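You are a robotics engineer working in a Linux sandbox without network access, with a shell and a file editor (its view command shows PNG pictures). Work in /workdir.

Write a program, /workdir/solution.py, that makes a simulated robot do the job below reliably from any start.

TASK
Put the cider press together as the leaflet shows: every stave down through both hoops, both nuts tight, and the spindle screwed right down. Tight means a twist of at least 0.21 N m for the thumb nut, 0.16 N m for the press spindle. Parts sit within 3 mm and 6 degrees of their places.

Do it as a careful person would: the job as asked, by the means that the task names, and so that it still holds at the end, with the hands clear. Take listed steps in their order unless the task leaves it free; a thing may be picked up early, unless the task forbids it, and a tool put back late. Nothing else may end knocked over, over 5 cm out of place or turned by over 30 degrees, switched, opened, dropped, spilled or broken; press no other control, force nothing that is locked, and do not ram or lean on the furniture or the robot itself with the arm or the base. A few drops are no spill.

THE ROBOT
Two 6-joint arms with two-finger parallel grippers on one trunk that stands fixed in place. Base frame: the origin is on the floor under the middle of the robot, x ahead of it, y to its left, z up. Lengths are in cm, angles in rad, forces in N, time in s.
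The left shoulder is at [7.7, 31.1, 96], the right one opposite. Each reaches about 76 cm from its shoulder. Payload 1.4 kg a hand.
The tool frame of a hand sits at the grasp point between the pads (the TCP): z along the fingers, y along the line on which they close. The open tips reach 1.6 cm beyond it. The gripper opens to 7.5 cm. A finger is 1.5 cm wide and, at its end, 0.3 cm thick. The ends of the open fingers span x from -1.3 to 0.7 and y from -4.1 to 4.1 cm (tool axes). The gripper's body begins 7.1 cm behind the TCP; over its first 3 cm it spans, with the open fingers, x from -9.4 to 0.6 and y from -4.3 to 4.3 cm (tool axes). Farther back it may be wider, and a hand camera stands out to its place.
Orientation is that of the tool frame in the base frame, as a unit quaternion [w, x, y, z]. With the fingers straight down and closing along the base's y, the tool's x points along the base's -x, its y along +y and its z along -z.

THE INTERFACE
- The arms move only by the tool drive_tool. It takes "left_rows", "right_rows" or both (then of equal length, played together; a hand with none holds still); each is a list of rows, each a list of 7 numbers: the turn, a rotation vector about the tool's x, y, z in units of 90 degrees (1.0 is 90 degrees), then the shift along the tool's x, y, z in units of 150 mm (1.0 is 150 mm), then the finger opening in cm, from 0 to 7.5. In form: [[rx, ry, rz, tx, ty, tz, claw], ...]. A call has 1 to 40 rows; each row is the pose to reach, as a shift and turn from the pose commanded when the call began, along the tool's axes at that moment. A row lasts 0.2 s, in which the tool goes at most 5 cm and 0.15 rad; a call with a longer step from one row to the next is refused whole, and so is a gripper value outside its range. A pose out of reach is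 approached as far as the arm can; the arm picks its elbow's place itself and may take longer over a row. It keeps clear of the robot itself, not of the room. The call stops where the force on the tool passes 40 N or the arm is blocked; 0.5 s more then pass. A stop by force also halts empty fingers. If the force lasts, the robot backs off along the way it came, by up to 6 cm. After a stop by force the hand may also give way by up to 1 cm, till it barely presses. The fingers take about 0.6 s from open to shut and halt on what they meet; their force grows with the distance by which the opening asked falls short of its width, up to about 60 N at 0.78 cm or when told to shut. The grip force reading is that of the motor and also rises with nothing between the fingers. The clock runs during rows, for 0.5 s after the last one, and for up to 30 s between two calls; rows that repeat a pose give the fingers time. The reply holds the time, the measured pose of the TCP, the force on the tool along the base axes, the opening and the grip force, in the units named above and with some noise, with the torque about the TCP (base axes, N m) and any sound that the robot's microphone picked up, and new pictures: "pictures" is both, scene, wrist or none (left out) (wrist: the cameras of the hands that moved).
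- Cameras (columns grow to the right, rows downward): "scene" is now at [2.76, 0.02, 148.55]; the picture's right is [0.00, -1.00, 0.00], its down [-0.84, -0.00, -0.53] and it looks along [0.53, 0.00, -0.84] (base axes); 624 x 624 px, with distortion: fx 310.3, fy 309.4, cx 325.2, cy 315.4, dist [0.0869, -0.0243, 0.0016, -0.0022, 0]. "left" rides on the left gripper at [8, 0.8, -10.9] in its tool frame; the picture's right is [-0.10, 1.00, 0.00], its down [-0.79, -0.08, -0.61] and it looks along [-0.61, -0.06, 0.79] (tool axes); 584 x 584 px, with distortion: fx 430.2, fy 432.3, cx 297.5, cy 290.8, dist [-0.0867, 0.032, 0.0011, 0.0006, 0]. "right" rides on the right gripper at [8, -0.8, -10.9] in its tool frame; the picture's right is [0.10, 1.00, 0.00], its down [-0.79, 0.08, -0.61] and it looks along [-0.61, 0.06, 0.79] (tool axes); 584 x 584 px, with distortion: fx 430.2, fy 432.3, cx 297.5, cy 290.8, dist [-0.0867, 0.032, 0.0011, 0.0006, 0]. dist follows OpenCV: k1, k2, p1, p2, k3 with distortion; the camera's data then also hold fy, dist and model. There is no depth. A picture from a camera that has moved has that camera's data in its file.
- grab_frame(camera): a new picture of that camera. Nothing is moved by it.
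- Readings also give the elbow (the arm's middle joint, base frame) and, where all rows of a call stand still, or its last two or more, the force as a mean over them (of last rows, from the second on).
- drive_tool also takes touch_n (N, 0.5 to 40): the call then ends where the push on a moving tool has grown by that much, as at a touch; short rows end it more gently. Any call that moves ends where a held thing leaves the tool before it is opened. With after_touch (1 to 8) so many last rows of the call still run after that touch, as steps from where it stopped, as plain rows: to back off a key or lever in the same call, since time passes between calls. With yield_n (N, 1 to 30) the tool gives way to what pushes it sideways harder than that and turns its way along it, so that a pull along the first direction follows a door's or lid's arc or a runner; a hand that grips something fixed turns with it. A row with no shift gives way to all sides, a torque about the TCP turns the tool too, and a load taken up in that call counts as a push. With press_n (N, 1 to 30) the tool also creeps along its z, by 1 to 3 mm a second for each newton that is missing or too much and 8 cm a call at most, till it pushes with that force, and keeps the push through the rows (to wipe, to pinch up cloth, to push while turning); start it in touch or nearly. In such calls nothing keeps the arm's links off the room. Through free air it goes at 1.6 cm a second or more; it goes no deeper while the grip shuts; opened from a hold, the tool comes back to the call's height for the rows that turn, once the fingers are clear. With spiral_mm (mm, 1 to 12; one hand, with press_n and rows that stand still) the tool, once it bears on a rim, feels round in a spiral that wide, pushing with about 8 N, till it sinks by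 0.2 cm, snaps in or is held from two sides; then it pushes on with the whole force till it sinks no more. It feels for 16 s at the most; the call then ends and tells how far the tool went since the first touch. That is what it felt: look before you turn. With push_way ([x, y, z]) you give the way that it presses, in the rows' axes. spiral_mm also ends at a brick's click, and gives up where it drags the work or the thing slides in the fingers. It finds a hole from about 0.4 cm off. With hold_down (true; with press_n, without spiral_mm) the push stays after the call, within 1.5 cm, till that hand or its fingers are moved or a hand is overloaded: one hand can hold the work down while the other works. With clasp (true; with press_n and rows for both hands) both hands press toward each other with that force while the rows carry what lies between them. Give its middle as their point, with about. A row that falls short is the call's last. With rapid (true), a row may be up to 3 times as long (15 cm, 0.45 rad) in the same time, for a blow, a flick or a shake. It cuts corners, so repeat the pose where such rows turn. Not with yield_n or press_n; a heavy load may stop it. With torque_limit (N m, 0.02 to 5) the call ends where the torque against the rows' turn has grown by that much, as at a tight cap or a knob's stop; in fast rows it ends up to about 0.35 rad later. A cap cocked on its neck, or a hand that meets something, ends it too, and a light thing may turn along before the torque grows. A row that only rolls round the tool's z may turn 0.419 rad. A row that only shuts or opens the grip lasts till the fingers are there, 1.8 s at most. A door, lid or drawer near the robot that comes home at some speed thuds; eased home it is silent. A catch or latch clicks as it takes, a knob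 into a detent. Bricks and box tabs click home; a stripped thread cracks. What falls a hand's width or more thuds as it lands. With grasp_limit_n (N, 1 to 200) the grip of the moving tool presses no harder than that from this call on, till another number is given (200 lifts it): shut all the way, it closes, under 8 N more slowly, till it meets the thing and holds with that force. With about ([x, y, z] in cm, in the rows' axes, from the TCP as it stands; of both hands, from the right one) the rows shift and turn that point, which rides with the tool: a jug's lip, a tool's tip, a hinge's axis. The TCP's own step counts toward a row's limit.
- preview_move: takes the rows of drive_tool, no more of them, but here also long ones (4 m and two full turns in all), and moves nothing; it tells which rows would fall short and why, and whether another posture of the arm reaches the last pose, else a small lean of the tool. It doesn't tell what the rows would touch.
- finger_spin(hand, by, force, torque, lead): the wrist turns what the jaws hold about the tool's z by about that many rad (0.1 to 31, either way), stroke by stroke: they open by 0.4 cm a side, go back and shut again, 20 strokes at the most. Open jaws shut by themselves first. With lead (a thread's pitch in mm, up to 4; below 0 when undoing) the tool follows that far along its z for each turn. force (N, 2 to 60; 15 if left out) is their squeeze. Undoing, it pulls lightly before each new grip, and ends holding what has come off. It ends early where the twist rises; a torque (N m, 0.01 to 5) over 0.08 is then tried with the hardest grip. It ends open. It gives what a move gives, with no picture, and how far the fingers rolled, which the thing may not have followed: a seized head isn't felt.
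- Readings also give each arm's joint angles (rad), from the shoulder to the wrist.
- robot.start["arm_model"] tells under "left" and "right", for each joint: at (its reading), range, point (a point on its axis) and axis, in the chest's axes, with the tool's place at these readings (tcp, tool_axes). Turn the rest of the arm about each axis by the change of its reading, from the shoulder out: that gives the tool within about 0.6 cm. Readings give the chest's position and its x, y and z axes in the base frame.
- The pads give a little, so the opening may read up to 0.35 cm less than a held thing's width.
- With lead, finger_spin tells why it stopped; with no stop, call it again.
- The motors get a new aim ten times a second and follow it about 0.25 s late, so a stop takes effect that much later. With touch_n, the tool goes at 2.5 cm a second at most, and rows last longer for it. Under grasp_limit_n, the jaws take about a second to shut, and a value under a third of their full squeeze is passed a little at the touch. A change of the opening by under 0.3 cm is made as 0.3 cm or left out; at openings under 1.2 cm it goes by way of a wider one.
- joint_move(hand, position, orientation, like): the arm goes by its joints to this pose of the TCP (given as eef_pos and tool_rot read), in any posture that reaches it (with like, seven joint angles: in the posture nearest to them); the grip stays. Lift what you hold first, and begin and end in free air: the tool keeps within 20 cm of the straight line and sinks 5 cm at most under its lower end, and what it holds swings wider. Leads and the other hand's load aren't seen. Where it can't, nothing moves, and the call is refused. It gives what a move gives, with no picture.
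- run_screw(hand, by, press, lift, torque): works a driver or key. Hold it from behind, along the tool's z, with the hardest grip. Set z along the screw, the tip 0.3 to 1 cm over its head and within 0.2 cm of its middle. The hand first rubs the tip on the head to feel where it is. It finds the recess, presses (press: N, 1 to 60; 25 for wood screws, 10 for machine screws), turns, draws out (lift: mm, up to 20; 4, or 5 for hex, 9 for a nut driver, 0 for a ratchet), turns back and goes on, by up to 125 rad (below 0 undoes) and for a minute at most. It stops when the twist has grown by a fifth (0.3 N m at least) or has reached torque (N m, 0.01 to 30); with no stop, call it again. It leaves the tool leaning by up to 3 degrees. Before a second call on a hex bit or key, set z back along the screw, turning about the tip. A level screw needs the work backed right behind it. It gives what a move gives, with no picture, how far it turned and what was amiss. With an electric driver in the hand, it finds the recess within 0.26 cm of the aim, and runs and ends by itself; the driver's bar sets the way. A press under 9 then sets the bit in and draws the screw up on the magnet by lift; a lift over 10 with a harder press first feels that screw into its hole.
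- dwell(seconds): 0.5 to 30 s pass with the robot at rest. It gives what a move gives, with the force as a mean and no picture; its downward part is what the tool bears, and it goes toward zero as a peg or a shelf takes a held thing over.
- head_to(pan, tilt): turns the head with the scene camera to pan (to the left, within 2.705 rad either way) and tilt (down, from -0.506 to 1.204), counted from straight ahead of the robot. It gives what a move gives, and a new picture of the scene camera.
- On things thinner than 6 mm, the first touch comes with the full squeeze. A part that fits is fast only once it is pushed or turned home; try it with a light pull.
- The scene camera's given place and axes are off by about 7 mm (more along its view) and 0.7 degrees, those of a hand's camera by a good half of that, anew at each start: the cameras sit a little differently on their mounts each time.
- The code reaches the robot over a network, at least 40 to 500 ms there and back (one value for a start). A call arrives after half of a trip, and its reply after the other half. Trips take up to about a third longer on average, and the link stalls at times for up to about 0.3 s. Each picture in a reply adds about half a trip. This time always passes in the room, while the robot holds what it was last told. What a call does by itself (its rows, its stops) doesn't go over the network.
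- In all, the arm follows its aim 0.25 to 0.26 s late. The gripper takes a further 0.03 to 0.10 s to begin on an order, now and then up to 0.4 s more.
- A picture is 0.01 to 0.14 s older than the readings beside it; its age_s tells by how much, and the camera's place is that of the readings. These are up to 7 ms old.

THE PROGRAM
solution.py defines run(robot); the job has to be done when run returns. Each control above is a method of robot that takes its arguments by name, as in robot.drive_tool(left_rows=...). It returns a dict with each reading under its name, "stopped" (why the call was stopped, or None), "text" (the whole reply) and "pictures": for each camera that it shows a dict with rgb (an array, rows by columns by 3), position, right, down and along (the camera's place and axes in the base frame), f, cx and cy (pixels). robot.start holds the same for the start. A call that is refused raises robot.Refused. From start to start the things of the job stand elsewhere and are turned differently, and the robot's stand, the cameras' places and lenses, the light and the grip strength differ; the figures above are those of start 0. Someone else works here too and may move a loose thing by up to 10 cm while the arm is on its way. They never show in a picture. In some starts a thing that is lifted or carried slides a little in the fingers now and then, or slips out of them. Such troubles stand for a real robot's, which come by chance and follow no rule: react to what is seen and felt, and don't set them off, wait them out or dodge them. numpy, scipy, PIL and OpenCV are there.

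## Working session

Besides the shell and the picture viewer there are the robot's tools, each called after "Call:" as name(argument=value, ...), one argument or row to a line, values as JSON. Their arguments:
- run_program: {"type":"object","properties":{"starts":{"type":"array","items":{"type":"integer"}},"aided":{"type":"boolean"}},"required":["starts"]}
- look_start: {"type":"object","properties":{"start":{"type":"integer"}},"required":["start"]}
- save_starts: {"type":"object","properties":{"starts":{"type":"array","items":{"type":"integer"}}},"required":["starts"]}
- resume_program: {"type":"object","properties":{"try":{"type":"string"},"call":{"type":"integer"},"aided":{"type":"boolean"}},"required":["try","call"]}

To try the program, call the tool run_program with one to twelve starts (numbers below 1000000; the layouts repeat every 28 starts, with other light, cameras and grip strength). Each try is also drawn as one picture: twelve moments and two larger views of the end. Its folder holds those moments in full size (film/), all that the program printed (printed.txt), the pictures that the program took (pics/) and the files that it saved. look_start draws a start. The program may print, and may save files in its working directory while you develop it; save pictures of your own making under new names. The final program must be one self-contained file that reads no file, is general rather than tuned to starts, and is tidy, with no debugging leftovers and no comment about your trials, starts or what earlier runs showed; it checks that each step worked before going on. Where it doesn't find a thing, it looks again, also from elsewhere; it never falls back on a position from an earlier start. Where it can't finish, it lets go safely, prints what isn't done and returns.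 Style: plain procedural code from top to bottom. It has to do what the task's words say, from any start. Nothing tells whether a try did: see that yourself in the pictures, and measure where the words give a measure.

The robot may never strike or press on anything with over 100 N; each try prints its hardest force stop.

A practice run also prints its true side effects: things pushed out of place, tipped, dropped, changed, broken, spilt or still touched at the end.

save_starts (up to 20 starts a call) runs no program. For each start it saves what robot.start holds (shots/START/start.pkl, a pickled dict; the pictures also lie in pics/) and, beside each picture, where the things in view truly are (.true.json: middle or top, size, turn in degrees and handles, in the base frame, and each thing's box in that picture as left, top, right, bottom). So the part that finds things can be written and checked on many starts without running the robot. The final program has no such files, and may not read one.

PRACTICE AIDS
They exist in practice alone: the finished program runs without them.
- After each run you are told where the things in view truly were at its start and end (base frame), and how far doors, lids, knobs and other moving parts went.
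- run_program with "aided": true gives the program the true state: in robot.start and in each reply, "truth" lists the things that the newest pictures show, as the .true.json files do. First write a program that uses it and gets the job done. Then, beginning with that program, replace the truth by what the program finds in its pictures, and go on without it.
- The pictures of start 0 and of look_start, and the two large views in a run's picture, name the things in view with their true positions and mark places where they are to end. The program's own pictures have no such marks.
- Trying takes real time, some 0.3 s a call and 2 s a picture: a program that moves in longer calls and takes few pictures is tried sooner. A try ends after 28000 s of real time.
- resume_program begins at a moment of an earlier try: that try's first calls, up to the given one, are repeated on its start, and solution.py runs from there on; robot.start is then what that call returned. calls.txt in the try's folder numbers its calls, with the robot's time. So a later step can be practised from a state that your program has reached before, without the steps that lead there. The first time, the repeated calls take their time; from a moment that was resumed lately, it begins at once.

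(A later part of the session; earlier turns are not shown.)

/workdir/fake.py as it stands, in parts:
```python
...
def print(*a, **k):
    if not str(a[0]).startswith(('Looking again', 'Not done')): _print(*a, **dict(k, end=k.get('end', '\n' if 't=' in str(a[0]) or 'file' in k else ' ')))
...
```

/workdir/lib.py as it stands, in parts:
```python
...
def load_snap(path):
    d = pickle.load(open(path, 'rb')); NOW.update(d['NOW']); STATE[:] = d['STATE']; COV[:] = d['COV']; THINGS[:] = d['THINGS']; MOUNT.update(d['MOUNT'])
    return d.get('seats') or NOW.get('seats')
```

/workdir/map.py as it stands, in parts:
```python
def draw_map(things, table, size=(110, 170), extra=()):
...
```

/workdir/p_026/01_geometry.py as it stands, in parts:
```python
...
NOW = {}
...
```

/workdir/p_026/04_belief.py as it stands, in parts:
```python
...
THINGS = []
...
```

```bash
cd /workdir && cat p/09_screw.py p/09b_pan.py p/09c_run.py p/dev.py; cat ev.sh fk.sh ov.py lib.py
```

```text
# ---------------------------------------------------------------- screwing

# The pitch, the height and width of the wheel, the grip for tightening, and the twist to be read then, friction allowed for.
THREAD = dict(nut=dict(pitch=.125, wheel=1.08, across=3., grip=200, twist=.4),
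              spindle=dict(pitch=.3, wheel=SHAFT + .6, across=2 * KNOB, grip=25, twist=.35))


def stroke_plan(thing):
    """The hand and lean with the longest stroke round a threaded part: the tool's axes at its middle, and half its angle."""
    thread, room, plans = THREAD[thing['kind']], obstacles([thing]), []
    centre, angles = seat_pose(thing['seat'])[:3, 3] + thread['wheel'] * UP, np.radians(np.arange(-180, 181, 5))
    for hand in HANDS:
        for tilt in np.radians(np.arange(10, 61, 10)):
            R = leaning(heading(centre - SHOULDER[hand]) + angles, tilt)
            poses = raised(backed(pose(R, centre), 1.), np.array([[0], [misfit(thing, thing['seat'])[1] + .4]]))
            good = ease(hand, poses).min(0) > .06
            good[good] = clearance(hand, poses[:, good], thread['across'] + 1.6, room).min(0, initial=9) > .2
            good[1:] &= np.abs(np.diff(angles_for(hand, poses[0]), axis=0)).max(1) < .2
            for i, j in np.flatnonzero(np.diff(np.r_[0, good, 0])).reshape(-1, 2) - [0, 1]:
                if j > i + 3 and ease(hand, backed(poses[1, (i + j) // 2], 4.)) > .03:
                    half = min(angles[(j - i) // 2] - angles[0], 1.75)
                    plans.append(dict(hand=hand, R=R[(i + j) // 2], half=half, worth=half - .2 * tilt))
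    if not plans:
        raise RuntimeError('I cannot reach to turn the ' + thing['kind'])
    return max(plans, key=lambda plan: plan['worth'])


def gauge(hand, thing):
    """Measures how far a threaded part still is above its seat."""
    cam, pan = snap(hand), of_kind('pan')[0]
    for lift in (.12, .5):
        before = COV.copy()
        doubt(thing, spread(.01, .002, lift))
        doubt(pan, spread(lift / 2, lift / 20, 0, 0))
        if see([cam], [([thing], .33), (press(), .33)]):
            break
        COV[:] = before
    return misfit(thing, thing['seat'])[1]


def screw(thing, tighten):
    """Runs a threaded part down to its seat, stroke by stroke, and if asked goes on till the twist shows it to be tight."""
    kind, plan = thing['kind'], stroke_plan(thing)
    thread, hand, half = THREAD[kind], plan['hand'], plan['half']
    wide, descent = thread['across'] + 1.6, thread['pitch'] * half / np.pi
    trace('STROKES', kind, hand, np.degrees(2 * half))

    def poses(angles, heights):
        centre = seat_pose(thing['seat'])[:3, 3] + thread['wheel'] * UP
        return raised(backed(pose(turn(UP, angles) @ plan['R'], centre), 1.), heights)

    def swing(opening, angles, heights, pace, **options):
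        way = paced(lambda s: poses(np.interp(s, [0, 1], angles), np.interp(s, [0, 1], heights)), 5, pace)
        NOW['opening'][hand] = opening
        return play({hand: np.concatenate([NOW['command'][hand][None], commands_for(hand, way, .4)])}, opening > 0, rapid=True, **options)

    def twist():
        return NOW['reply'][hand + '_ft_torque'][2]

    high, at, tight = misfit(thing, thing['seat'])[1], 0., 0
    if not travel(hand, backed(poses(0., high + .2), 4.), wide, then=poses(np.linspace(-half, half, 7), high)):
        return False
    high = gauge(hand, thing)
    glide(hand, poses(0., high + .2), 1.)
    stiff, done = False, False
    for stroke in range(int(2 * high / descent) + 12):
        swing(wide, [at, half], [high + .2] * 2, .3)
        at = half
        if stroke % 3 == 0 or high < .12 + descent or stiff:
            high = gauge(hand, thing)
            trace('gauge', kind, high)
        down = high < .12 or stiff and high < .3
        done = down and (tight >= 2 or not tighten)
        if done:
            break
        if down:
            while at > .18 - half and tight < 2:
                swing(0., [at, at - .18], [high] * 2, .08, grasp_limit_n=thread['grip'])
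                at, tight = at - .18, tight + (twist() > thread['twist'])
                trace('twist', kind, twist(), width(hand))
        else:
            push = .25 * (high > THREAD_TOP[kind] - .08)
            stopped = swing(0., [at, -half], [high - push, high - push - descent], .2, grasp_limit_n=LIGHT_GRIP)
            trace('turn', kind, twist(), width(hand), NOW['reply'][hand + '_wrist_force'])
            at, stiff = -half, twist() > .17
            if stopped or width(hand) < thread['across'] - .6:
                at = heading((tool(hand)[:3, :3] @ plan['R'].T)[:, 0])
                break
            thing['T'], high = raised(thing['T'], -descent), high - descent
    swing(wide, [at, 0.], [high + .2] * 2, .3)
    withdraw(hand)
    return done


def screw_home(thing, tighten):
    if not any(screw(thing, tighten) for _ in range(3)):
        raise RuntimeError('the ' + thing['kind'] + ' does not screw down tight')
    thing['tight'] = tighten


# ---------------------------------------------------------------- bringing the pan within reach

# Pulled by a rod, the pan swings round a point this far behind that rod.
TRAIL = 23.
FEET = np.transpose(grid([-9.26, 9.26], [-6.25, 6.25], [0]))
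ROD_GRIPS = grips([([0, 0, z], ALL_ROUND, .78, .02 * z) for z in (6.5, 8.5, 10.5)], np.arange(52.5, 91, 7.5), -1.4)


def trailed(T, rod, ways):
    """The poses that the pan passes when the rod at x = rod is pulled straight by each of ways."""
    share = np.linspace(0, 1, 7)[1:, None]
    off = wrapped(heading(rod * T[:3, 0]) - heading(ways))
    turned = 2 * np.arctan(np.tan(off / 2) * np.exp(-share * norm(ways) / TRAIL)) - off
    return shifted(swung(T, carried(T, [rod * EX])[0], turned), share[..., None] * ways)


def awkwardness(T, reaches=()):
    """How hard the work is with the pan at the poses T.

    It should be near both arms, with the rods askew to the nearer one, and clear of an arm that reaches past it.
    """
    rack = of_kind('rack')[0]['T'][:3, 3]
    main = min(HANDS, key=lambda hand: norm(rack - SHOULDER[hand]))
    near, far = ((T[..., :3, 3] - SHOULDER[hand])[..., :2] for hand in (main, OTHER[main]))
    askew = np.abs(wrapped(heading(T[..., :3, 0]) - heading(near), np.pi))
    turned = 14 * np.maximum(askew - 1.08, 0) + 9 * np.maximum(.45 - askew, 0)
    cost = np.maximum(np.abs(norm(near) - 41) - 6, 0) + .35 * np.clip(norm(far) - 52, 0, 18) + turned * np.clip((norm(near) - 42) / 6, 0, 1)
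    for points, radii in reaches:
        cost = cost + 8 * np.maximum(2.5 - gaps(carried(inv(T), points), radii, prism_set([(BULK['pan'], np.eye(4))])).min(-1), 0)
    return cost


def pan_gaps(poses, things):
    """The gaps between the pan, at each of some poses, and each of some things."""
    room, backwards = prism_set([(BULK['pan'][[0, 2]], np.eye(4))]), inv(poses)
    outlines = [np.unique(np.round(carried(thing['T'], SKIN[thing['kind']])[:, :2]), axis=0) for thing in things]
    return np.stack([gaps(carried(backwards, np.insert(xy, 2, TABLE + 2.7, 1)), 0., room, 6.).min(-1) for xy in outlines], -1)


def drag_plan(T, rod, way):
    """The best hand and grip for pulling the pan from T by a rod, or None. Loose parts that are in the way do not count."""
    pan, best = of_kind('pan')[0], None
    grip, across, cost = ROD_GRIPS
    grip, passed = shifted(grip, rod * EX), trailed(T, rod, way[None])[:, 0]
    others = standing([pan] + [thing for thing in THINGS if thing.get('in the way')])
    for hand in HANDS:
        worth = pick_ease(hand, pan, T, T @ grip, across + 1, prism_set(others + [(BULK['pan'], T)]))
        for share, P in zip(np.linspace(0, 1, 7)[1:], passed):
            good = np.flatnonzero(worth > 0)
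            tools = shifted(T @ grip[good], share * way)
            room = prism_set(others + [(np.delete(BULK['pan'], 3 + (rod > 0), 0), P)])
            worth[good] = np.minimum(worth[good], np.minimum(ease(hand, np.array([tools, backed(tools, APPROACH)])).min(0) - .05,
                                                             clearance(hand, tools, 3., room) - .8))
        worth = np.where(worth > 0, worth - cost, -9)
        if worth.max() > (best['worth'] if best else -9):
            best = dict(worth=worth.max(), hand=hand, grip=grip[worth.argmax()], across=.78, gap=2.3)
    return best


def plan_drags(price, reaches):
    """The best series of up to three pulls [(rod, way, poses passed)], and the loose parts that would be in their way.

    Each such part adds a price to the awkwardness.
    """
    pan = of_kind('pan')[0]
    things = [thing for thing in others_than([pan]) if not thing['on']]
    fixed = np.array([thing['kind'] not in MASS for thing in things])
    least = np.minimum(np.where(fixed, 2., 3.), pan_gaps(pan['T'], things) - .3)
    towards, far = grid(np.radians(np.arange(0, 360, 15)), [3, 6, 9, 12, 15, 19])
    ways = turn(UP, towards)[:, :, 0] * far[:, None]
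    best = awkwardness(pan['T'], reaches), pan['T'], [], np.zeros(len(things), bool)
    series = [best]
    for count in (1, 2, 3):
        longer = []
        for _, T, drags, met in series:
            for rod in (-ROD, ROD):
                poses = trailed(T, rod, ways)
                hit = (pan_gaps(poses, things) < least).any(0) | met
                footing = inland(carried(poses, FEET)).min((0, 2)) > min(3.5, inland(carried(pan['T'], FEET)).min() - .2)
                cost = awkwardness(poses[-1], reaches) + 1.2 * count + price * hit.sum(1) + .02 * far
                longer += [(cost[i], poses[-1, i], drags + [(rod, ways[i], poses[:, i])], hit[i])
                           for i in np.flatnonzero(footing & ~hit[:, fixed].any(1))]
        series = []
        for item in sorted(longer, key=lambda item: item[0] - price * item[3].sum() / 2)[:300]:
            if len(series) < 8 and all(norm(twist_to(item[1], other[1]) * [1, 1, 0, 0, 0, 10]) > 3 for other in series):
                for thing, met in zip(things, item[3]):
                    thing['in the way'] = met
                if drag_plan(item[2][-2][2][-1] if count > 1 else pan['T'], *item[2][-1][:2]):
                    series.append(item)
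        best = min([best] + series, key=lambda item: item[0])
    for thing in things:
        thing['in the way'] = False
    return best[2], [thing for thing, met in zip(things, best[3]) if met]


def drag(rod, way):
    """Pulls the pan by one of its rods, and finds where it has got to."""
    pan = of_kind('pan')[0]
    plan = drag_plan(pan['T'], rod, way)
    trace('DRAG', rod, way, plan and (plan['hand'], plan['worth']))
    if plan and grasp(pan, plan):
        hand, start = plan['hand'], tool(plan['hand'])
        make_way(OTHER[hand], as_partner(hand, shifted(start, np.outer([0, .5, 1], way))))
        glide(hand, shifted(aimed(hand), way * (1 + .6 / norm(way))), .8, free=False)
        trace('pulled', NOW['reply'][hand + '_wrist_force'], twist_to(aimed(hand), tool(hand)))
        glide(hand, tool(hand), free=False)
        moved = (tool(hand) - start)[:3, 3] * [1, 1, 0]
        set_jaws(hand, 3.)
        settle_thing(pan, trailed(pan['T'], rod, moved[None])[-1, 0], spread(.8, .08, 0, 0))
        glide(hand, backed(aimed(hand), APPROACH))
        lose(pan)
    search()
    trace('pan at', pan['T'][:3, 3], pan['was'] and twist_to(pan['was'][0], pan['T']), awkwardness(pan['T']))


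def single_parts():
    return [thing for thing in THINGS if thing['kind'] in MASS and thing['kind'] != 'stave']


def clear_for(drags, in_the_way, seats):
    """Moves the parts that the pan would run into or that the finished press would hide."""
    pan, start = of_kind('pan')[0], of_kind('pan')[0]['T']
    end = drags[-1][2][-1] if drags else start
    for thing in single_parts():
        pan['T'], NOW['ghosts'] = end, [(BULK['press'], end)] * (thing['kind'] != 'hoop')
        needed = any(thing is other for other in in_the_way) or best_pick(thing)[0] < .08
        NOW['ghosts'] += [(BULK['pan'], T) for _, _, poses in drags for T in poses] + [(BULK['pan'], start)]
        places = free_places(thing, RESTS[thing['kind']][0], 40) if needed else []
        NOW['ghosts'], pan['T'] = [], start
        places, pan['T'] = places if needed and best_pick(thing)[0] > 0 else [], end
        onward = [max((plan['worth'] for seat in seats[thing['kind']] if (plan := seat_plan(thing, seat, T))), default=-1) for T in places]
        pan['T'] = start
        plans = [(min(plan['worth'], worth), plan) for T, worth in zip(places, onward) if (plan := best_plan(thing, alike(thing['kind'], T)))]
        trace('clear', thing['kind'], needed, len(places), len(plans))
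        if plans:
            relay(thing, max(plans, key=lambda item: item[0])[1])
            search()
            start = pan['T']


def bring_pan(seats):
    """Clears the way and pulls the pan off any part that it hides, and then to where both arms can work on it."""
    pan = of_kind('pan')[0]
    for _ in range(3):
        picks = [best_pick(thing, [pan]) for thing in single_parts() if best_pick(thing)[0] < 0]
        reaches = [balls for worth, balls in picks if worth > 0]
        drags, in_the_way = plan_drags(1.5, reaches)
        trace('DRAGS', len(reaches), awkwardness(of_kind('pan')[0]['T']), [(rod, way[:2]) for rod, way, _ in drags], drags and awkwardness(drags[-1][2][-1]), [t['kind'] for t in in_the_way])
        clear_for(drags, in_the_way, seats)
        for _ in range(5):
            drags = plan_drags(99., reaches)[0]
            if not drags:
                break
            drag(*drags[0][:2])
        if not reaches and (awkwardness(pan['T']) < 9 or not in_the_way):
            return


# ---------------------------------------------------------------- the job

def list_seats():
    """The places of the parts, in the leaflet's order."""
    pan, hoop = of_kind('pan')[0], of_kind('hoop')[0]

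    def on_pan(z, places=(0,)):
        return [dict(on=pan, T=pose(p=[x, 0, z])) for x in places]

    slots = [dict(on=hoop, T=pose(turn(UP, a + np.pi / 2), turn(UP, a) @ (SLOT * EX))) for a in np.arange(10) * np.pi / 5]
    return dict(hoop=on_pan(FLOOR), stave=slots, plunger=on_pan(FLOOR), sleeve=on_pan(FLOOR + HOOP_TOP, (-ROD, ROD)),
                beam=on_pan(14.8), nut=on_pan(16.68, (-ROD, ROD)), spindle=on_pan(13.55))


def hardest_first(slots):
    """Sorts the slots by how hard each would be to fill between the staves of all the others."""
    stave = min(of_kind('stave'), key=lambda thing: min(norm(thing['T'][:3, 3] - SHOULDER[hand]) for hand in HANDS))
    worth = []
    for slot in slots:
        NOW['ghosts'] = [(BULK['stave'], seat_pose(other)) for other in slots if other is not slot]
        plan = seat_plan(stave, slot)
        worth.append(plan['worth'] if plan else -9)
    NOW['ghosts'] = []
    trace('slots', worth)
    return [slots[i] for i in np.argsort(worth)]


def assemble():
    survey()
    seats = list_seats()
    trace_stage('survey', seats)
    bring_pan(seats)
    trace_stage('pan', seats)
    for kind in ('hoop', 'stave', 'plunger', 'sleeve', 'beam', 'nut'):
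        fill(kind, hardest_first(seats[kind]) if kind == 'stave' else seats[kind])
        trace_stage(kind, seats)
    # A nut that is tightened alone would tip the hoops, so both are run down first.
    first, second = of_kind('nut')
    screw_home(first, False)
    screw_home(second, True)
    screw_home(first, True)
    trace_stage('tight', seats)
    fill('spindle', seats['spindle'])
    trace_stage('spindle', seats)
    screw_home(of_kind('spindle')[0], True)


def undone():
    """What is still wrong with the press."""
    parts = [thing for thing in THINGS if thing['kind'] in MASS]
    wrong = [thing['kind'] + ' not in place' for thing in parts if not thing['seat'] or not seated(thing, thing['seat'])]
    return wrong + [thing['kind'] + ' not tight' for thing in parts if thing['kind'] in THREAD and not thing.get('tight')]


def run(robot):
    robot = trace_robot(robot)
    begin(robot)
    try:
        assemble()
        for hand in HANDS:
            look_at(around(of_kind('pan')[0]['T'][:3, 3] + 11 * UP, 6), [28, 34], [hand])
    except (RuntimeError, robot.Refused) as trouble:
        print('Stopped:', trouble)
        trace_trouble()
        NOW['ghosts'] = []
        for hand in HANDS:
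            try:
                if held(hand):
                    put_aside(held(hand))
            except (RuntimeError, InterruptedError, robot.Refused) as trouble:
                print('Stopped:', trouble)
    park()
    trace_stage('end', None)
    print('Not done: ' + ', '.join(undone()) if undone() else 'The press is put together.')


import pickle, time, os, sys
np.set_printoptions(precision=2, suppress=True, linewidth=200, formatter={'float': lambda x: '%.2f' % x})
DEV = dict(n=0, t0=time.time(), truth={}, pics=[], save=True, out=open('out.txt', 'a'))
NAMES = {'press pan': 'pan', 'hoop frame': 'hoop', 'stave': 'stave', 'wooden plunger': 'plunger', 'crossbeam': 'beam', 'spacer sleeve': 'sleeve', 'thumb nut': 'nut', 'press spindle': 'spindle'}
MIDDLE = dict(pan=[0, -1.4, 9], hoop=[0, 0, 3.1], stave=[0, 0, 4.5], plunger=[0, 0, 5.25], beam=[0, 0, 1.15], sleeve=[0, 0, 2.8], nut=[0, 0, .8], spindle=[0, 0, 4.05])
def fmt(a):
    if isinstance(a, (float, np.floating)): return '%.2f' % a
    if isinstance(a, (tuple, list)): return '(' + ' '.join(fmt(x) for x in a) + ')'
    return str(a)
def trace(*a):
    print('[%d %.0f]' % (DEV['n'], NOW['reply']['time_s']), *map(fmt, a), file=DEV['out'], flush=True)
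def trace_play(commands, reply, stopped, options):
    if stopped: trace('STOP', list(commands), stopped[:150], [reply[h + '_wrist_force'] for h in commands])
def trace_match(cams, edges, w, shift): DEV['match'] = cams, edges, w, shift
def overlay(cam, edge, w, shift):
    im = cv2.resize(cam['rgb'][..., ::-1].astype(np.uint8), None, fx=2, fy=2, interpolation=cv2.INTER_CUBIC)
    for p, wi in zip((edge['uv'] + edge['n'] * shift[:, None] + .5) * 2 - .5, w):
        cv2.circle(im, (int(p[0] * 16), int(p[1] * 16)), 18, (255, 80, 0) if wi > .25 else (0, 255, 255), -1, cv2.LINE_AA, 4)
    return im if cam['name'] == 'scene' else im[::-1, ::-1]
def trace_see(cams, group, points, worth, u):
    DEV['fits'] = DEV.get('fits', 0) + 1
    trace('  see%d' % DEV['fits'], '+'.join(c['name'][0] for c in cams), ' '.join('%s:%d/%.2f' % (t['kind'][:3], n, w) for t, n, w in zip(group, points, worth) if n or t is group[0]), '|u|=%.1f' % norm(u))
    if DEV['save'] and points.sum():
        _, edges, w, shift = DEV['match']; cut = np.cumsum([len(e['uv']) for e in edges])[:-1]
        os.makedirs('o', exist_ok=True)
        cv2.imwrite('o/%03d.jpg' % DEV['fits'], np.hstack([overlay(*a) for a in zip(cams, edges, np.split(w, cut), np.split(shift, cut))]), [cv2.IMWRITE_JPEG_QUALITY, 80])
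def truth_of(thing):
    c = carried(where(thing), [MIDDLE.get(thing['kind'], [0, 0, 0])])[0]
    cand = [t for t in DEV.get('last_truth', []) if NAMES.get(t['name']) == thing['kind']]
    if cand:
        t = min(cand, key=lambda t: norm(np.array(t['centre']) - c)); return np.array(t['centre']) - c, t.get('tilt')
def trace_belief(group):
    t = truth_of(group[0])
    if t and group[0]['kind'] != 'pan':
        p = truth_of(of_kind('pan')[0]); trace('    truth-belief', group[0]['kind'], t[0], 'tilt', t[1], 'pan', p and p[0])
class Spy:
    def __init__(self, robot): self.robot, self.start, self.Refused = robot, robot.start, robot.Refused; DEV['last_truth'] = robot.start.get('truth', [])
    def __getattr__(self, name):
        def call(**k):
            DEV['n'] += 1; r = getattr(self.robot, name)(**k)
            if r.get('truth'): DEV['last_truth'] = r['truth']
            extra = {a: b for a, b in r.items() if 'sound' in a or 'heard' in a or 'micro' in a}
            if extra: trace('SOUND', extra)
            for a in r:
                if a not in DEV.setdefault('keys', set(self.start)): DEV['keys'].add(a); trace('newkey', a, str(r[a])[:80])
            return r
        return call
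def snapshot(tag):
    pickle.dump(dict(n=DEV['n'], NOW={k: v for k, v in NOW.items() if k != 'robot'}, STATE=STATE, COV=COV, THINGS=THINGS, MOUNT=MOUNT), open('snap_%s.pkl' % tag, 'wb'))
    trace('SNAPSHOT', tag, 'call', DEV['n'], 'real %.0f cpu %.0f' % (time.time() - DEV['t0'], time.process_time()))
def restore(robot, path):
    d = pickle.load(open(path, 'rb')); NOW.update(d['NOW'], robot=robot); STATE[:] = d['STATE']; COV[:] = d['COV']; THINGS[:] = d['THINGS']; MOUNT.update(d['MOUNT']); DEV['n'] = d['n']
def trace_arms():
    for h in HANDS:
        x = STATE[AT[h]]; d = np.degrees
        trace(h, 'base', x[:3], d(x[3:6]), 'zeros', d(x[ZEROS]), 'give', d(x[GIVE]), 'tool', x[TOOL][:3], d(x[TOOL][3:]), 'mount', MOUNT[h][:3, 3])
def trace_spot(kind, T, like, edges, propped, gap, possible):
    DEV.setdefault('spots', []).append((kind, T, like, edges, propped, possible)); trace('    spot', kind, carried(T, [MIDDLE.get(kind, [0, 0, 0])])[0], 'yaw %.0f tilt %.0f' % (np.degrees(heading(T[:3, 0])), np.degrees(np.arccos(np.clip(T[2, 2], -1, 1)))), like, edges, 'P' * propped, gap, '' if possible else 'no')
def trace_views(thing, cams, any_way):
    if any_way and DEV['save']:
        DEV['views'] = DEV.get('views', 0) + 1; trace('  VIEWS', DEV['views'], thing['kind'], [c['name'] for c in cams], [(t['centre'], t.get('tilt')) for t in DEV.get('last_truth', []) if NAMES.get(t['name']) == thing['kind'] and (thing['kind'] != 'stave' or t.get('tilt', 0) > 3)])
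        pickle.dump(dict(cams=[{k: v.astype(np.uint8) if k == 'rgb' else v for k, v in c.items() if k not in ('planes', 'looks', 'signs')} for c in cams], index=[t is thing for t in THINGS].index(True), truth=DEV.get('last_truth'),
                         NOW={k: v for k, v in NOW.items() if k not in ('robot', 'reply')}, reply={k: v for k, v in NOW['reply'].items() if k != 'pictures'}, STATE=STATE, COV=COV, THINGS=THINGS, MOUNT=MOUNT), open('views%d.pkl' % DEV['views'], 'wb'))
def trace_robot(robot): return Spy(robot)
def trace_stage(tag, seats):
    NOW['seats'] = seats; snapshot(tag)
    if tag == 'end':
        for t in THINGS:
            if t['seat']: trace('final', t['kind'], misfit(t, t['seat']))
        trace('undone', undone())
def trace_trouble():
    import traceback; trace('TROUBLE', traceback.format_exc())
def resync(robot, path):
    restore(robot, path)
    for t in THINGS: t.setdefault('tries', 0)
    take_readings(robot.start)
    for h in HANDS: NOW['command'][h] = NOW['reading'][h]; NOW['calm'][h] = 0; NOW['opening'][h] = max(width(h), .1); fade(h, 0.)
    return NOW['seats']
def attempt(f):
    try: f()
    except (RuntimeError, InterruptedError) as e: print('Stopped', e); trace_trouble()
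    park(); trace_stage('end', NOW['seats'])
#!/bin/bash
# ev.sh run : the main events of a run
grep -E "SNAPSHOT|SLIPPED|RELAY|FETCH|STOP|refuted|TROUBLE|not feasible|SEATED.*False|DRAG |VIEWS|SOUND" /workdir/runs/$1/out.txt | cut -c1-${2:-150}
#!/bin/bash
# fk.sh layouts... : fake on two cores
cd /workdir; export OMP_NUM_THREADS=1
printf '%s\n' "$@" | xargs -P 2 -I{} sh -c 'timeout 900 python fake.py {} > /tmp/fk_{}.txt 2>&1; cat /tmp/fk_{}.txt | tr -d "\n" | cut -c1-330; echo'
# ov.py run scale n... : overlays side by side -> v/a.png
import cv2, numpy as np, sys
ims = []
for n in sys.argv[3:]:
    im = cv2.imread(f'/workdir/runs/{sys.argv[1]}/o/{int(n):03d}.jpg')
    for part in np.split(im, round(im.shape[1] / im.shape[0]), 1):
        s = int(1168 * float(sys.argv[2])); part = cv2.resize(part, (s, s), interpolation=cv2.INTER_AREA); cv2.putText(part, n, (5, 25), 0, .8, (0, 0, 255), 2); ims.append(part)
c = min(len(ims), max(1, 1700 // s)); ims += [ims[0] * 0] * (-len(ims) % c)
cv2.imwrite('/workdir/v/a.png', np.vstack([np.hstack(ims[i:i + c]) for i in range(0, len(ims), c)]))
# exec this to get the program's functions for offline work
import os, sys, glob
os.makedirs('/workdir/f', exist_ok=True); os.chdir('/workdir/f')
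exec(''.join(open(f).read() for f in sorted(glob.glob('/workdir/p/0*.py'))) + open('/workdir/p/dev.py').read() + open('/workdir/map.py').read())
DEV.update(out=sys.stdout, save=False)
def load_views(path):
    d = pickle.load(open(path, 'rb')); NOW.update(d['NOW'], reply=d['reply']); STATE[:] = d['STATE']; COV[:] = d['COV']; THINGS[:] = d['THINGS']; MOUNT.update(d['MOUNT']); DEV['last_truth'] = d['truth']
    cams = []
    for c in d['cams']:
        rgb = c['rgb'].astype(np.float32); planes = np.dstack([rgb.mean(2), rgb[..., 0] - rgb[..., 1], rgb[..., 2] - rgb[..., 1]])
        c = dict(c, rgb=rgb, planes=cv2.GaussianBlur(planes, (0, 0), .7)); T, blind = c['T'], c['blind']
        global camera_pose
        keep = camera_pose; camera_pose = lambda cam: T; add_colours(c); camera_pose = keep; c['blind'] = blind; cams.append(c)
    return THINGS[d['index']], cams
def load_snap(path):
    d = pickle.load(open(path, 'rb')); NOW.update(d['NOW']); STATE[:] = d['STATE']; COV[:] = d['COV']; THINGS[:] = d['THINGS']; MOUNT.update(d['MOUNT'])
    return d.get('seats') or NOW.get('seats')
```

```bash
cd /workdir && grep -vE "spot |truth-belief" runs/026_start123/out.txt | cut -c1-200 | head -90; grep -E "spot (sleeve|nut)" runs/026_start123/out.txt | head -40 | cut -c1-120
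```

```text
[1 0] newkey left joints allow a turn about the tool's z of [2.094, -2.094]
[2 3] newkey right joints allow a turn about the tool's z of [2.094, -2.094]
[6 13]   see1 s lea:206/0.60 |u|=2.7
[8 23] newkey taken 
[8 23]   see2 l lea:46/0.65 pan:82/0.48 rac:124/0.76 sta:28/0.49 sta:39/0.33 sta:21/0.48 sta:34/0.37 sta:25/0.48 sta:32/0.35 sta:20/0.35 sta:34/0.37 sta:32/0.31 sta:41/0.45 bea:70/0.68 blo:37/0.71 spi
[10 26]   see3 l lea:65/0.65 pan:321/0.52 rac:117/0.75 sta:26/0.50 sta:32/0.36 sta:22/0.32 sta:27/0.31 sta:19/0.30 sta:44/0.30 sta:32/0.36 sta:45/0.40 sta:27/0.42 sta:47/0.46 bea:63/0.76 blo:36/0.72 s
[10 26]   see4 l plu:85/0.61 lea:65/0.65 pan:320/0.52 rac:117/0.75 sta:26/0.50 sta:32/0.36 sta:22/0.34 sta:27/0.31 sta:19/0.30 sta:44/0.30 sta:32/0.36 sta:45/0.40 sta:27/0.43 sta:47/0.46 bea:63/0.76 b
[12 30]   see5 l lea:0/0.00 rac:34/0.73 sta:4/0.18 bea:59/0.82 |u|=0.4
[14 33]   see6 l lea:0/0.00 |u|=0.0
[17 38]   see7 r lea:210/0.41 pan:373/0.57 blo:89/0.64 spi:48/0.52 sle:13/0.18 |u|=3.8
[19 41]   see8 r lea:105/0.52 pan:387/0.53 rac:143/0.71 sta:52/0.38 sta:58/0.44 sta:39/0.29 sta:41/0.37 sta:33/0.31 sta:36/0.41 sta:31/0.33 sta:25/0.33 sta:26/0.35 sta:23/0.44 bea:106/0.65 blo:79/0.69
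[21 45]   see9 r lea:102/0.55 pan:109/0.65 sle:34/0.08 |u|=1.5
[21 45] refuted sleeve 0.08 34
[26 57]   see10 r lea:48/0.67 pan:40/0.54 plu:66/0.65 |u|=3.0
[28 59]   see11 r lea:55/0.73 pan:12/0.55 plu:94/0.68 |u|=1.3
[30 64]   see12 s lea:206/0.53 pan:294/0.48 rac:81/0.53 sta:26/0.30 sta:26/0.38 sta:24/0.25 sta:26/0.32 sta:23/0.23 sta:24/0.26 sta:24/0.20 sta:24/0.22 sta:24/0.20 sta:24/0.15 bea:90/0.44 plu:61/0.36 
[31 67]   see13 s lea:222/0.38 pan:305/0.45 rac:102/0.68 sta:29/0.37 sta:30/0.39 sta:30/0.39 sta:31/0.35 sta:32/0.35 sta:33/0.34 sta:33/0.38 sta:33/0.32 sta:34/0.33 sta:34/0.28 bea:119/0.63 plu:39/0.3
[31 67]   see14 s sle:20/0.28 lea:222/0.38 pan:304/0.45 rac:102/0.70 sta:29/0.37 sta:30/0.39 sta:30/0.39 sta:32/0.34 sta:32/0.36 sta:33/0.35 sta:33/0.36 sta:33/0.32 sta:34/0.36 sta:34/0.30 bea:119/0.6
[32 70]   see15 s lea:115/0.43 pan:328/0.50 rac:81/0.62 sta:27/0.34 sta:27/0.36 sta:27/0.33 sta:27/0.37 sta:24/0.31 sta:24/0.37 sta:23/0.27 sta:23/0.24 sta:24/0.29 sta:23/0.24 bea:90/0.46 plu:91/0.43 
[35 75]   see16 r lea:54/0.38 pan:496/0.51 plu:149/0.51 blo:30/0.40 sle:32/0.13 |u|=3.0
[35 75] refuted sleeve 0.13 32
[37 81]   see17 r lea:0/0.00 plu:127/0.53 |u|=0.8
[40 94]   see18 l lea:95/0.49 pan:533/0.47 rac:79/0.69 sta:72/0.49 sta:14/0.32 sta:23/0.47 bea:5/0.52 plu:165/0.32 blo:41/0.55 spi:60/0.75 |u|=2.6
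[42 98]   see19 l lea:130/0.37 pan:509/0.47 rac:162/0.75 sta:72/0.53 sta:78/0.34 sta:19/0.35 sta:75/0.45 sta:31/0.35 sta:71/0.35 sta:41/0.40 sta:68/0.40 sta:36/0.42 sta:37/0.42 bea:21/0.33 blo:63/0.61
[44 102]   see20 r lea:66/0.65 pan:348/0.55 plu:125/0.62 |u|=3.1
[46 106]   see21 r lea:0/0.00 |u|=0.0
[46 106]   see22 r hoo:1589/0.58 |u|=0.1
[48 113]   see23 r lea:53/0.61 pan:789/0.50 rac:69/0.64 sta:5/0.11 sta:20/0.25 sta:4/0.11 sta:7/0.36 sta:26/0.33 bea:52/0.51 blo:47/0.50 spi:55/0.61 |u|=4.0
[51 124]   see24 r lea:89/0.29 pan:182/0.48 rac:215/0.75 sta:54/0.50 sta:77/0.45 sta:23/0.51 sta:73/0.44 sta:49/0.45 sta:86/0.45 sta:60/0.40 sta:81/0.40 sta:50/0.35 sta:67/0.41 bea:52/0.74 blo:21/0.55
[53 129]   see25 r lea:125/0.51 pan:522/0.55 rac:118/0.67 sta:64/0.31 sta:63/0.37 sta:18/0.20 sta:21/0.28 sta:15/0.30 sta:7/0.43 sta:47/0.31 sta:41/0.38 sta:17/0.23 bea:53/0.44 blo:88/0.54 spi:47/0.50
[55 134]   see26 r lea:203/0.42 pan:36/0.51 |u|=1.6
[57 138]   see27 r lea:74/0.70 hoo:798/0.61 |u|=1.1
[59 145]   see28 r lea:44/0.14 pan:82/0.59 rac:136/0.69 sta:77/0.46 sta:6/0.27 sta:68/0.32 sta:52/0.35 sta:60/0.31 sta:38/0.37 sta:53/0.32 sta:41/0.37 sta:24/0.39 sta:27/0.36 bea:86/0.65 blo:110/0.71 
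[61 150]   see29 r lea:161/0.69 pan:106/0.46 |u|=4.6
[63 156]   see30 l lea:80/0.47 rac:184/0.77 sta:18/0.58 sta:29/0.38 sta:66/0.62 sta:90/0.48 sta:74/0.46 sta:95/0.52 sta:51/0.52 sta:85/0.55 bea:95/0.76 blo:36/0.61 spi:26/0.83 |u|=2.2
[65 158]   see31 r lea:119/0.51 blo:50/0.71 |u|=3.4
[67 161]   see32 l lea:62/0.50 rac:96/0.64 sta:67/0.47 sta:56/0.45 bea:149/0.69 blo:5/0.06 |u|=4.7
[69 165]   see33 r lea:64/0.28 rac:27/0.68 sta:45/0.45 sta:91/0.46 sta:67/0.54 bea:244/0.76 blo:60/0.62 spi:23/0.71 |u|=3.1
[71 168]   see34 r lea:153/0.37 bea:101/0.71 blo:46/0.67 spi:14/0.74 |u|=1.0
[73 170]   see35 l lea:0/0.00 bea:50/0.79 |u|=2.3
[75 173]   see36 l lea:139/0.19 rac:30/0.61 sta:55/0.45 sta:9/0.49 sta:57/0.54 sta:68/0.53 bea:197/0.75 |u|=3.0
[77 176]   see37 r lea:80/0.25 bea:12/0.73 |u|=0.2
[77 176] TROUBLE Traceback (most recent call last):
  File "solution.py", line 2195, in run
    assemble()
    ~~~~~~~~^^
  File "solution.py", line 2165, in assemble
    survey()
    ~~~~~~^^
  File "solution.py", line 1619, in survey
    search(False)
    ~~~~~~^^^^^^^
  File "solution.py", line 1589, in search
    raise RuntimeError('I cannot find the ' + ', '.join(thing['kind'] for thing in lost_things()))
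RuntimeError: I cannot find the sleeve, sleeve, nut, nut

[79 186] SNAPSHOT end call 79 real 255 cpu 37
[79 186] undone (stave not in place stave not in place stave not in place stave not in place stave not in place stave not in place stave not in place stave not in place stave not in place stave not in
[6 13]     spot sleeve [32.42 -57.94 76.81] yaw 0 tilt 0 0.39 0.24  3.00 
[6 13]     spot sleeve [33.42 -60.67 76.80] yaw -0 tilt 0 0.17 0.18  3.00 
[6 13]     spot sleeve [34.86 -64.38 76.81] yaw -0 tilt 0 0.22 0.14  3.00 
[6 13]     spot sleeve [34.68 -63.00 76.80] yaw 0 tilt 0 0.23 0.25  3.00 
[6 13]     spot sleeve [31.98 -61.20 76.81] yaw 0 tilt 0 0.12 0.13  1.31 
[6 13]     spot sleeve [26.55 -55.67 76.80] yaw 0 tilt 0 -0.10 0.20  3.00 
[6 13]     spot nut [37.34 -61.74 74.80] yaw 0 tilt 0 0.23 0.17  3.00 
[6 13]     spot nut [36.42 -65.15 74.81] yaw -0 tilt 0 0.24 0.12  3.00 
[6 13]     spot nut [31.63 -61.25 74.79] yaw -0 tilt 0 0.19 0.19  0.92 
[6 13]     spot nut [23.59 -49.87 74.80] yaw 0 tilt 0 0.23 0.22  3.00 
[6 13]     spot nut [27.91 -56.94 74.79] yaw -0 tilt 0 0.09 0.17  2.17 
[6 13]     spot nut [38.69 -61.13 74.79] yaw -0 tilt 0 0.31 0.17  3.00 
[6 13]     spot nut [36.12 -63.85 74.80] yaw -0 tilt 0 0.20 0.09  3.00 
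[6 13]     spot nut [23.34 -50.01 74.80] yaw 0 tilt 0 0.24 0.25  3.00 
[6 13]     spot nut [31.63 -61.25 74.79] yaw -0 tilt 0 0.19 0.19  0.92 
[6 13]     spot nut [27.91 -56.94 74.79] yaw -0 tilt 0 0.09 0.17  2.17 
[6 13]     spot nut [23.30 -44.16 74.80] yaw -0 tilt 0 0.11 0.13  3.00 
[8 23]     spot sleeve [41.20 -26.33 76.80] yaw -0 tilt 0 0.00 0.02  -0.64 
[10 26]     spot sleeve [14.41 -36.51 76.81] yaw 0 tilt 0 0.56 0.17  3.00 
[10 26]     spot sleeve [13.19 -39.44 76.80] yaw 0 tilt 0 -0.04 0.00  3.00 
[10 26]     spot nut [12.74 -37.94 74.80] yaw 0 tilt 0 0.15 0.00  3.00 
[10 26]     spot nut [13.79 -40.93 74.80] yaw -0 tilt 0 0.12 0.01  2.05 
[10 26]     spot nut [13.90 -34.98 74.80] yaw 0 tilt 0 0.09 0.02  3.00 
[10 26]     spot nut [13.22 -38.45 74.80] yaw 0 tilt 0 0.14 0.00  3.00 
[10 26]     spot nut [13.97 -41.45 74.80] yaw 0 tilt 0 0.11 0.01  1.65 
[10 26]     spot nut [14.27 -35.51 74.80] yaw 0 tilt 0 0.02 0.00  3.00 
[17 38]     spot sleeve [33.93 -64.54 76.81] yaw 0 tilt 0 0.11 0.11  3.00 
[17 38]     spot nut [35.85 -61.56 74.79] yaw 0 tilt 0 0.00 0.12  2.53 
[17 38]     spot nut [35.85 -64.90 74.81] yaw 0 tilt 0 -0.07 0.14  3.00 
[17 38]     spot nut [35.85 -61.56 74.79] yaw 0 tilt 0 0.00 0.12  2.53 
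[17 38]     spot nut [34.26 -64.60 74.80] yaw 0 tilt 0 0.00 0.04  3.00 
[19 41]     spot sleeve [58.28 -57.45 76.80] yaw 0 tilt 0 0.06 0.00  -1.55 
[19 41]     spot sleeve [55.27 -55.28 76.80] yaw 0 tilt 0 0.06 0.10  -2.39 
[19 41]     spot nut [92.38 -40.60 74.80] yaw 0 tilt 0 0.04 0.02  3.00 
[19 41]     spot nut [78.67 -36.39 74.80] yaw -0 tilt 0 0.03 0.06  -1.39 
[19 41]     spot nut [82.55 -37.40 74.80] yaw 0 tilt 0 0.01 0.01  0.43 
[19 41]     spot nut [93.38 -40.54 74.80] yaw 0 tilt 0 0.02 0.00  3.00 
[19 41]     spot nut [85.03 -37.84 74.80] yaw 0 tilt 0 -0.01 0.00  2.15 
[21 45]     spot sleeve [33.80 -62.20 76.80] yaw -0 tilt 0 -0.03 0.16  3.00 
[21 45]     spot sleeve [31.30 -60.10 76.81] yaw 0 tilt 0 -0.08 0.17  3.00 
```

```bash
cd /workdir && for r in 117 119 126 138 121 112 114; do echo == $r; grep -E "STOP" runs/026_start$r/out.txt | cut -c1-220 | head -8; done; cat map.py; ls runs/026_start123 | head -30
```

```text
== 117
[50 128] STOP (right) stopped in row 25 (left hand): the arm was blocked (arm near the other arm); the commanded pose is now the measured one ((-0.90 -0.10 -0.80))
[458 900] STOP (right) stopped in row 7 (right hand): the held thing left the tool; the commanded pose is now the measured one ((0.20 -0.80 -1.00))
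== 119
[124 385] STOP (left) left hand out of reach, approached as far as the arm can ((-4.10 3.30 -2.50))
[125 388] STOP (left) left hand out of reach, approached as far as the arm can ((-1.10 3.20 -1.40))
[126 390] STOP (right) right hand out of reach, approached as far as the arm can ((0.20 0.20 -0.60))
== 126
[48 123] STOP (right) right hand out of reach, approached as far as the arm can ((-0.20 1.10 -0.70))
[49 124] STOP (left) left hand out of reach, approached as far as the arm can ((0.40 -1.90 -0.90))
[110 306] STOP (right) stopped in row 6 (right hand): the force on the tool passed its limit at 40 N (the readings are from after the stop); the commanded pose is now the me ((-3.30 -1.50 3.10))
== 138
[21 45] STOP (right) right hand out of reach, approached as far as the arm can ((1.70 -3.30 2.00))
[23 47] STOP (right) right hand out of reach, approached as far as the arm can ((0.20 -0.80 0.20))
[24 48] STOP (right) right hand out of reach, approached as far as the arm can ((0.60 -0.50 0.30))
[25 49] STOP (right) right hand out of reach, approached as far as the arm can ((-2.10 0.60 -3.50))
[26 50] STOP (right) right hand out of reach, approached as far as the arm can ((1.10 -0.60 -0.40))
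[27 52] STOP (right) right hand out of reach, approached as far as the arm can ((-1.60 -0.50 -2.20))
[28 53] STOP (right) right hand out of reach, approached as far as the arm can ((0.90 -0.80 -1.20))
[29 54] STOP (right) right hand out of reach, approached as far as the arm can ((-0.80 0.40 -3.70))
== 121
== 112
== 114
def draw_map(things, table, size=(110, 170), extra=()):
    S = 3.; im = np.full((int(size[0] * S), int(size[1] * S), 3), 255, np.uint8)
    def px(P): return np.c_[(size[1] / 2 - P[:, 1]) * S, (size[0] - 5 - P[:, 0]) * S].astype(np.int32)
    T, half = table; cv2.fillConvexPoly(im, px(carried(T, np.array([[-1, -1, 0], [1, -1, 0], [1, 1, 0], [-1, 1, 0]]) * np.r_[half, 0])), (215, 240, 215))
    for h in HANDS:
        for r in (55, 70): cv2.circle(im, tuple(px(SHOULDER[h][None])[0].tolist()), int(r * S), (190, 190, 190), 1)
    col = dict(pan=(60, 60, 230), rack=(40, 80, 130), stave=(120, 200, 255), hoop=(160, 160, 160), beam=(0, 0, 140), plunger=(0, 150, 220), block=(40, 80, 130), spindle=(200, 0, 200), sleeve=(0, 0, 0), nut=(0, 200, 200), leaflet=(240, 200, 150))
    for kind, T in [(t['kind'], t['T']) for t in things if not t['lost'] and not t['hand']]:
        for c, paint in zip(MODEL[kind]['corners'], MODEL[kind]['paint']):
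            cv2.fillConvexPoly(im, cv2.convexHull(px(carried(T, c))), (255, 255, 255) if kind == 'pan' and paint == STEEL else col[kind])
    for kind, T in extra: cv2.polylines(im, [cv2.convexHull(px(carried(T, MODEL[kind]['points'])))], True, col[kind])
    return im
calls.txt
film
film.png
o
out.txt
pics
printed.txt
snap_end.pkl
solution.py
```

```bash
cd /workdir && OMP_NUM_THREADS=1 python - <<'E'
exec(open('lib.py').read())
load_snap('/workdir/runs/026_start123/snap_end.pkl')
print(NOW['table'])
im = draw_map(THINGS, NOW['table'], (130,230))
cv2.imwrite('/workdir/v/a.png', im)
E
ls runs/026_start123/pics | head -12; sed -n 18,45p runs/026_start138/calls.txt | cut -c1-260
```

```text
(array([[0.69, 0.73, 0.00, 68.91],
       [-0.73, 0.69, 0.00, -38.02],
       [0.00, 0.00, 1.00, 74.00],
       [0.00, 0.00, 0.00, 1.00]]), array([40.13, 44.90]))
000_left.json
000_left.png
000_right.json
000_right.png
000_scene.json
000_scene.png
004_scene.json
004_scene.png
005_scene.json
005_scene.png
006_scene.json
006_scene.png
18 40.9 s drive_tool
19 42.9 s drive_tool
20 44.0 s drive_tool
21 45.3 s drive_tool
22 46.3 s drive_tool
23 47.4 s drive_tool
24 48.4 s drive_tool
25 49.4 s drive_tool
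26 50.5 s drive_tool
27 51.5 s drive_tool
28 52.6 s drive_tool
29 53.6 s drive_tool
30 54.4 s drive_tool
31 55.3 s drive_tool
32 56.4 s drive_tool
33 57.4 s drive_tool
34 58.5 s drive_tool
35 59.5 s drive_tool
36 60.7 s drive_tool
37 61.9 s drive_tool
38 63.0 s drive_tool
39 64.3 s head_to
40 66.0 s drive_tool
41 72.3 s drive_tool
42 72.4 s grab_frame
43 76.0 s drive_tool
44 76.1 s grab_frame
45 81.2 s drive_tool
```

View /workdir/v/a.png

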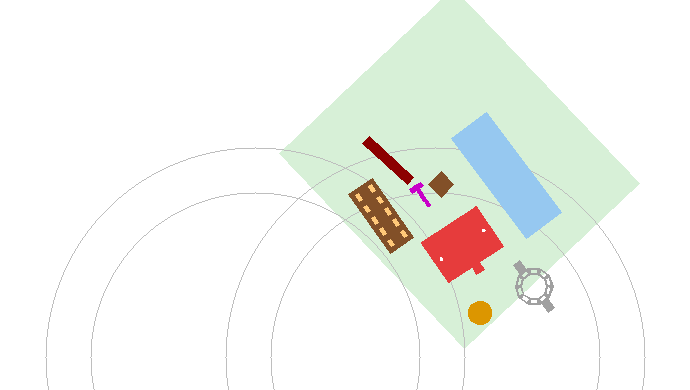

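```bash
cd /workdir && ls runs/026_start123/pics | grep png | head -12; python - <<'E'
import cv2, numpy as np
ims=[cv2.imread(f'/workdir/runs/026_start123/pics/{n}_scene.png') for n in ('003','004','005','006')]
ims=[cv2.resize(i,(480,480),interpolation=cv2.INTER_AREA) for i in ims if i is not None]
cv2.imwrite('/workdir/v/a.png', np.hstack(ims))
E
sed -n 1,12p runs/026_start123/calls.txt
```

```text
000_left.png
000_right.png
000_scene.png
004_scene.png
005_scene.png
006_scene.png
007_scene.png
010_left.png
012_left.png
015_left.png
017_left.png
021_right.png
1 3.0 s drive_tool
2 6.1 s drive_tool
3 7.7 s head_to
4 9.2 s head_to
5 11.5 s head_to
6 13.1 s head_to
7 22.8 s drive_tool
8 22.9 s grab_frame
9 25.7 s drive_tool
10 25.8 s grab_frame
11 30.4 s drive_tool
12 30.5 s grab_frame[ WARN:0@0.007] global loadsave.cpp:275 findDecoder imread_('/workdir/runs/026_start123/pics/003_scene.png'): can't open/read file: check file path/integrity
```

View /workdir/v/a.png

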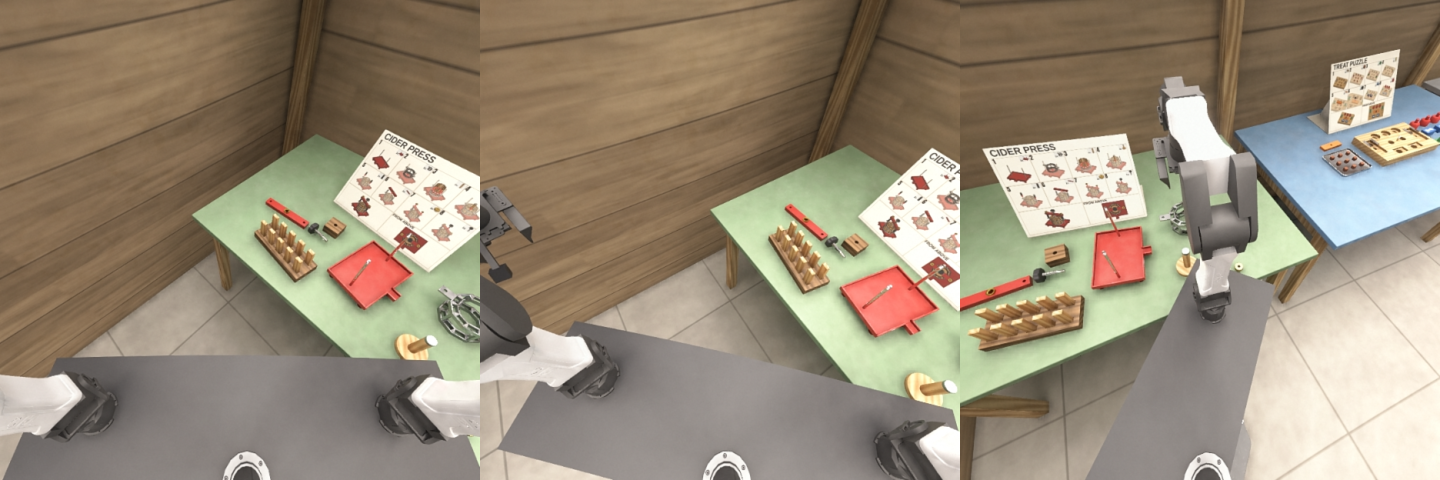

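```bash
cd /workdir && grep -vE "spot |truth-belief" runs/026_start138/out.txt | sed -n 10,40p | cut -c1-130; ls runs/026_start138/ runs/026_start138/pics | head -30; tail -5 runs/026_start138/printed.txt
```

```text
[21 45] STOP (right) right hand out of reach, approached as far as the arm can ((1.70 -3.30 2.00))
[23 47] STOP (right) right hand out of reach, approached as far as the arm can ((0.20 -0.80 0.20))
[24 48] STOP (right) right hand out of reach, approached as far as the arm can ((0.60 -0.50 0.30))
[25 49] STOP (right) right hand out of reach, approached as far as the arm can ((-2.10 0.60 -3.50))
[26 50] STOP (right) right hand out of reach, approached as far as the arm can ((1.10 -0.60 -0.40))
[27 52] STOP (right) right hand out of reach, approached as far as the arm can ((-1.60 -0.50 -2.20))
[28 53] STOP (right) right hand out of reach, approached as far as the arm can ((0.90 -0.80 -1.20))
[29 54] STOP (right) right hand out of reach, approached as far as the arm can ((-0.80 0.40 -3.70))
[30 54] STOP (right) right hand out of reach, approached as far as the arm can ((0.10 -0.50 -0.50))
[31 55] STOP (right) right hand out of reach, approached as far as the arm can ((1.10 -2.40 1.70))
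[32 56] STOP (right) right hand out of reach, approached as far as the arm can ((0.10 -0.70 -0.70))
[33 57] STOP (right) right hand out of reach, approached as far as the arm can ((-0.20 -0.60 0.90))
[34 58] STOP (right) right hand out of reach, approached as far as the arm can ((1.40 -0.70 1.10))
[35 60] STOP (right) right hand out of reach, approached as far as the arm can ((0.30 -0.50 0.40))
[36 61] STOP (right) right hand out of reach, approached as far as the arm can ((0.00 -1.60 2.10))
[37 62] STOP (right) right hand out of reach, approached as far as the arm can ((-1.40 0.70 -3.50))
[38 63] STOP (right) right hand out of reach, approached as far as the arm can ((0.30 -1.40 1.40))
[39 64]   see6 s lea:156/0.43 pan:273/0.41 rac:77/0.64 sta:24/0.29 sta:25/0.36 sta:25/0.31 sta:26/0.34 sta:24/0.34 sta:25/0.32 sta
[39 64]   see7 s nut:38/0.41 lea:156/0.42 pan:273/0.42 rac:77/0.65 sta:24/0.29 sta:25/0.37 sta:25/0.33 sta:26/0.35 sta:24/0.34 sta
[40 66] STOP (right) right hand out of reach, approached as far as the arm can ((0.10 -1.30 2.30))
[42 72]   see8 r lea:120/0.58 pan:313/0.49 hoo:1713/0.62 plu:99/0.61 |u|=2.3
[44 76]   see9 l lea:111/0.63 rac:11/0.58 sta:9/0.58 bea:192/0.76 spi:28/0.71 |u|=1.2
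[46 81]   see10 l lea:0/0.00 pan:252/0.54 hoo:280/0.55 plu:121/0.61 sle:52/0.75 nut:33/0.56 nut:31/0.51 |u|=2.9
[48 88]   see11 l lea:61/0.55 pan:446/0.56 rac:92/0.69 sta:58/0.39 sta:62/0.48 sta:44/0.36 sta:32/0.44 sta:39/0.43 sta:27/0.36 sta
[50 91]   see12 r lea:4/0.03 pan:111/0.34 rac:1/0.01 hoo:155/0.15 plu:78/0.07 sle:11/0.00 sle:15/0.01 nut:44/0.03 nut:96/0.03 |u|=
[52 93]   see13 r lea:0/0.00 pan:72/0.25 hoo:404/0.18 plu:93/0.04 sle:30/0.03 sle:12/0.01 nut:22/0.00 nut:92/0.01 |u|=0.0
[52 93] SNAPSHOT survey call 52 real 115 cpu 15
[52 93] DRAGS 0 12.36 ((-8.50 [-8.69 2.33])) 6.30 (sleeve)
[52 93] clear hoop False 0 0
[52 93] clear beam True 0 0
[52 93] clear plunger False 0 0
runs/026_start138/:
calls.txt
film
film.png
o
out.txt
pics
printed.txt
snap_beam.pkl
snap_end.pkl
snap_hoop.pkl
snap_nut.pkl
snap_pan.pkl
snap_plunger.pkl
snap_sleeve.pkl
snap_spindle.pkl
snap_stave.pkl
snap_survey.pkl
snap_tight.pkl
solution.py
views1.pkl

runs/026_start138/pics:
000_left.json
000_left.png
000_right.json
000_right.png
000_scene.json
000_scene.png
004_scene.json
The press is put together.
```

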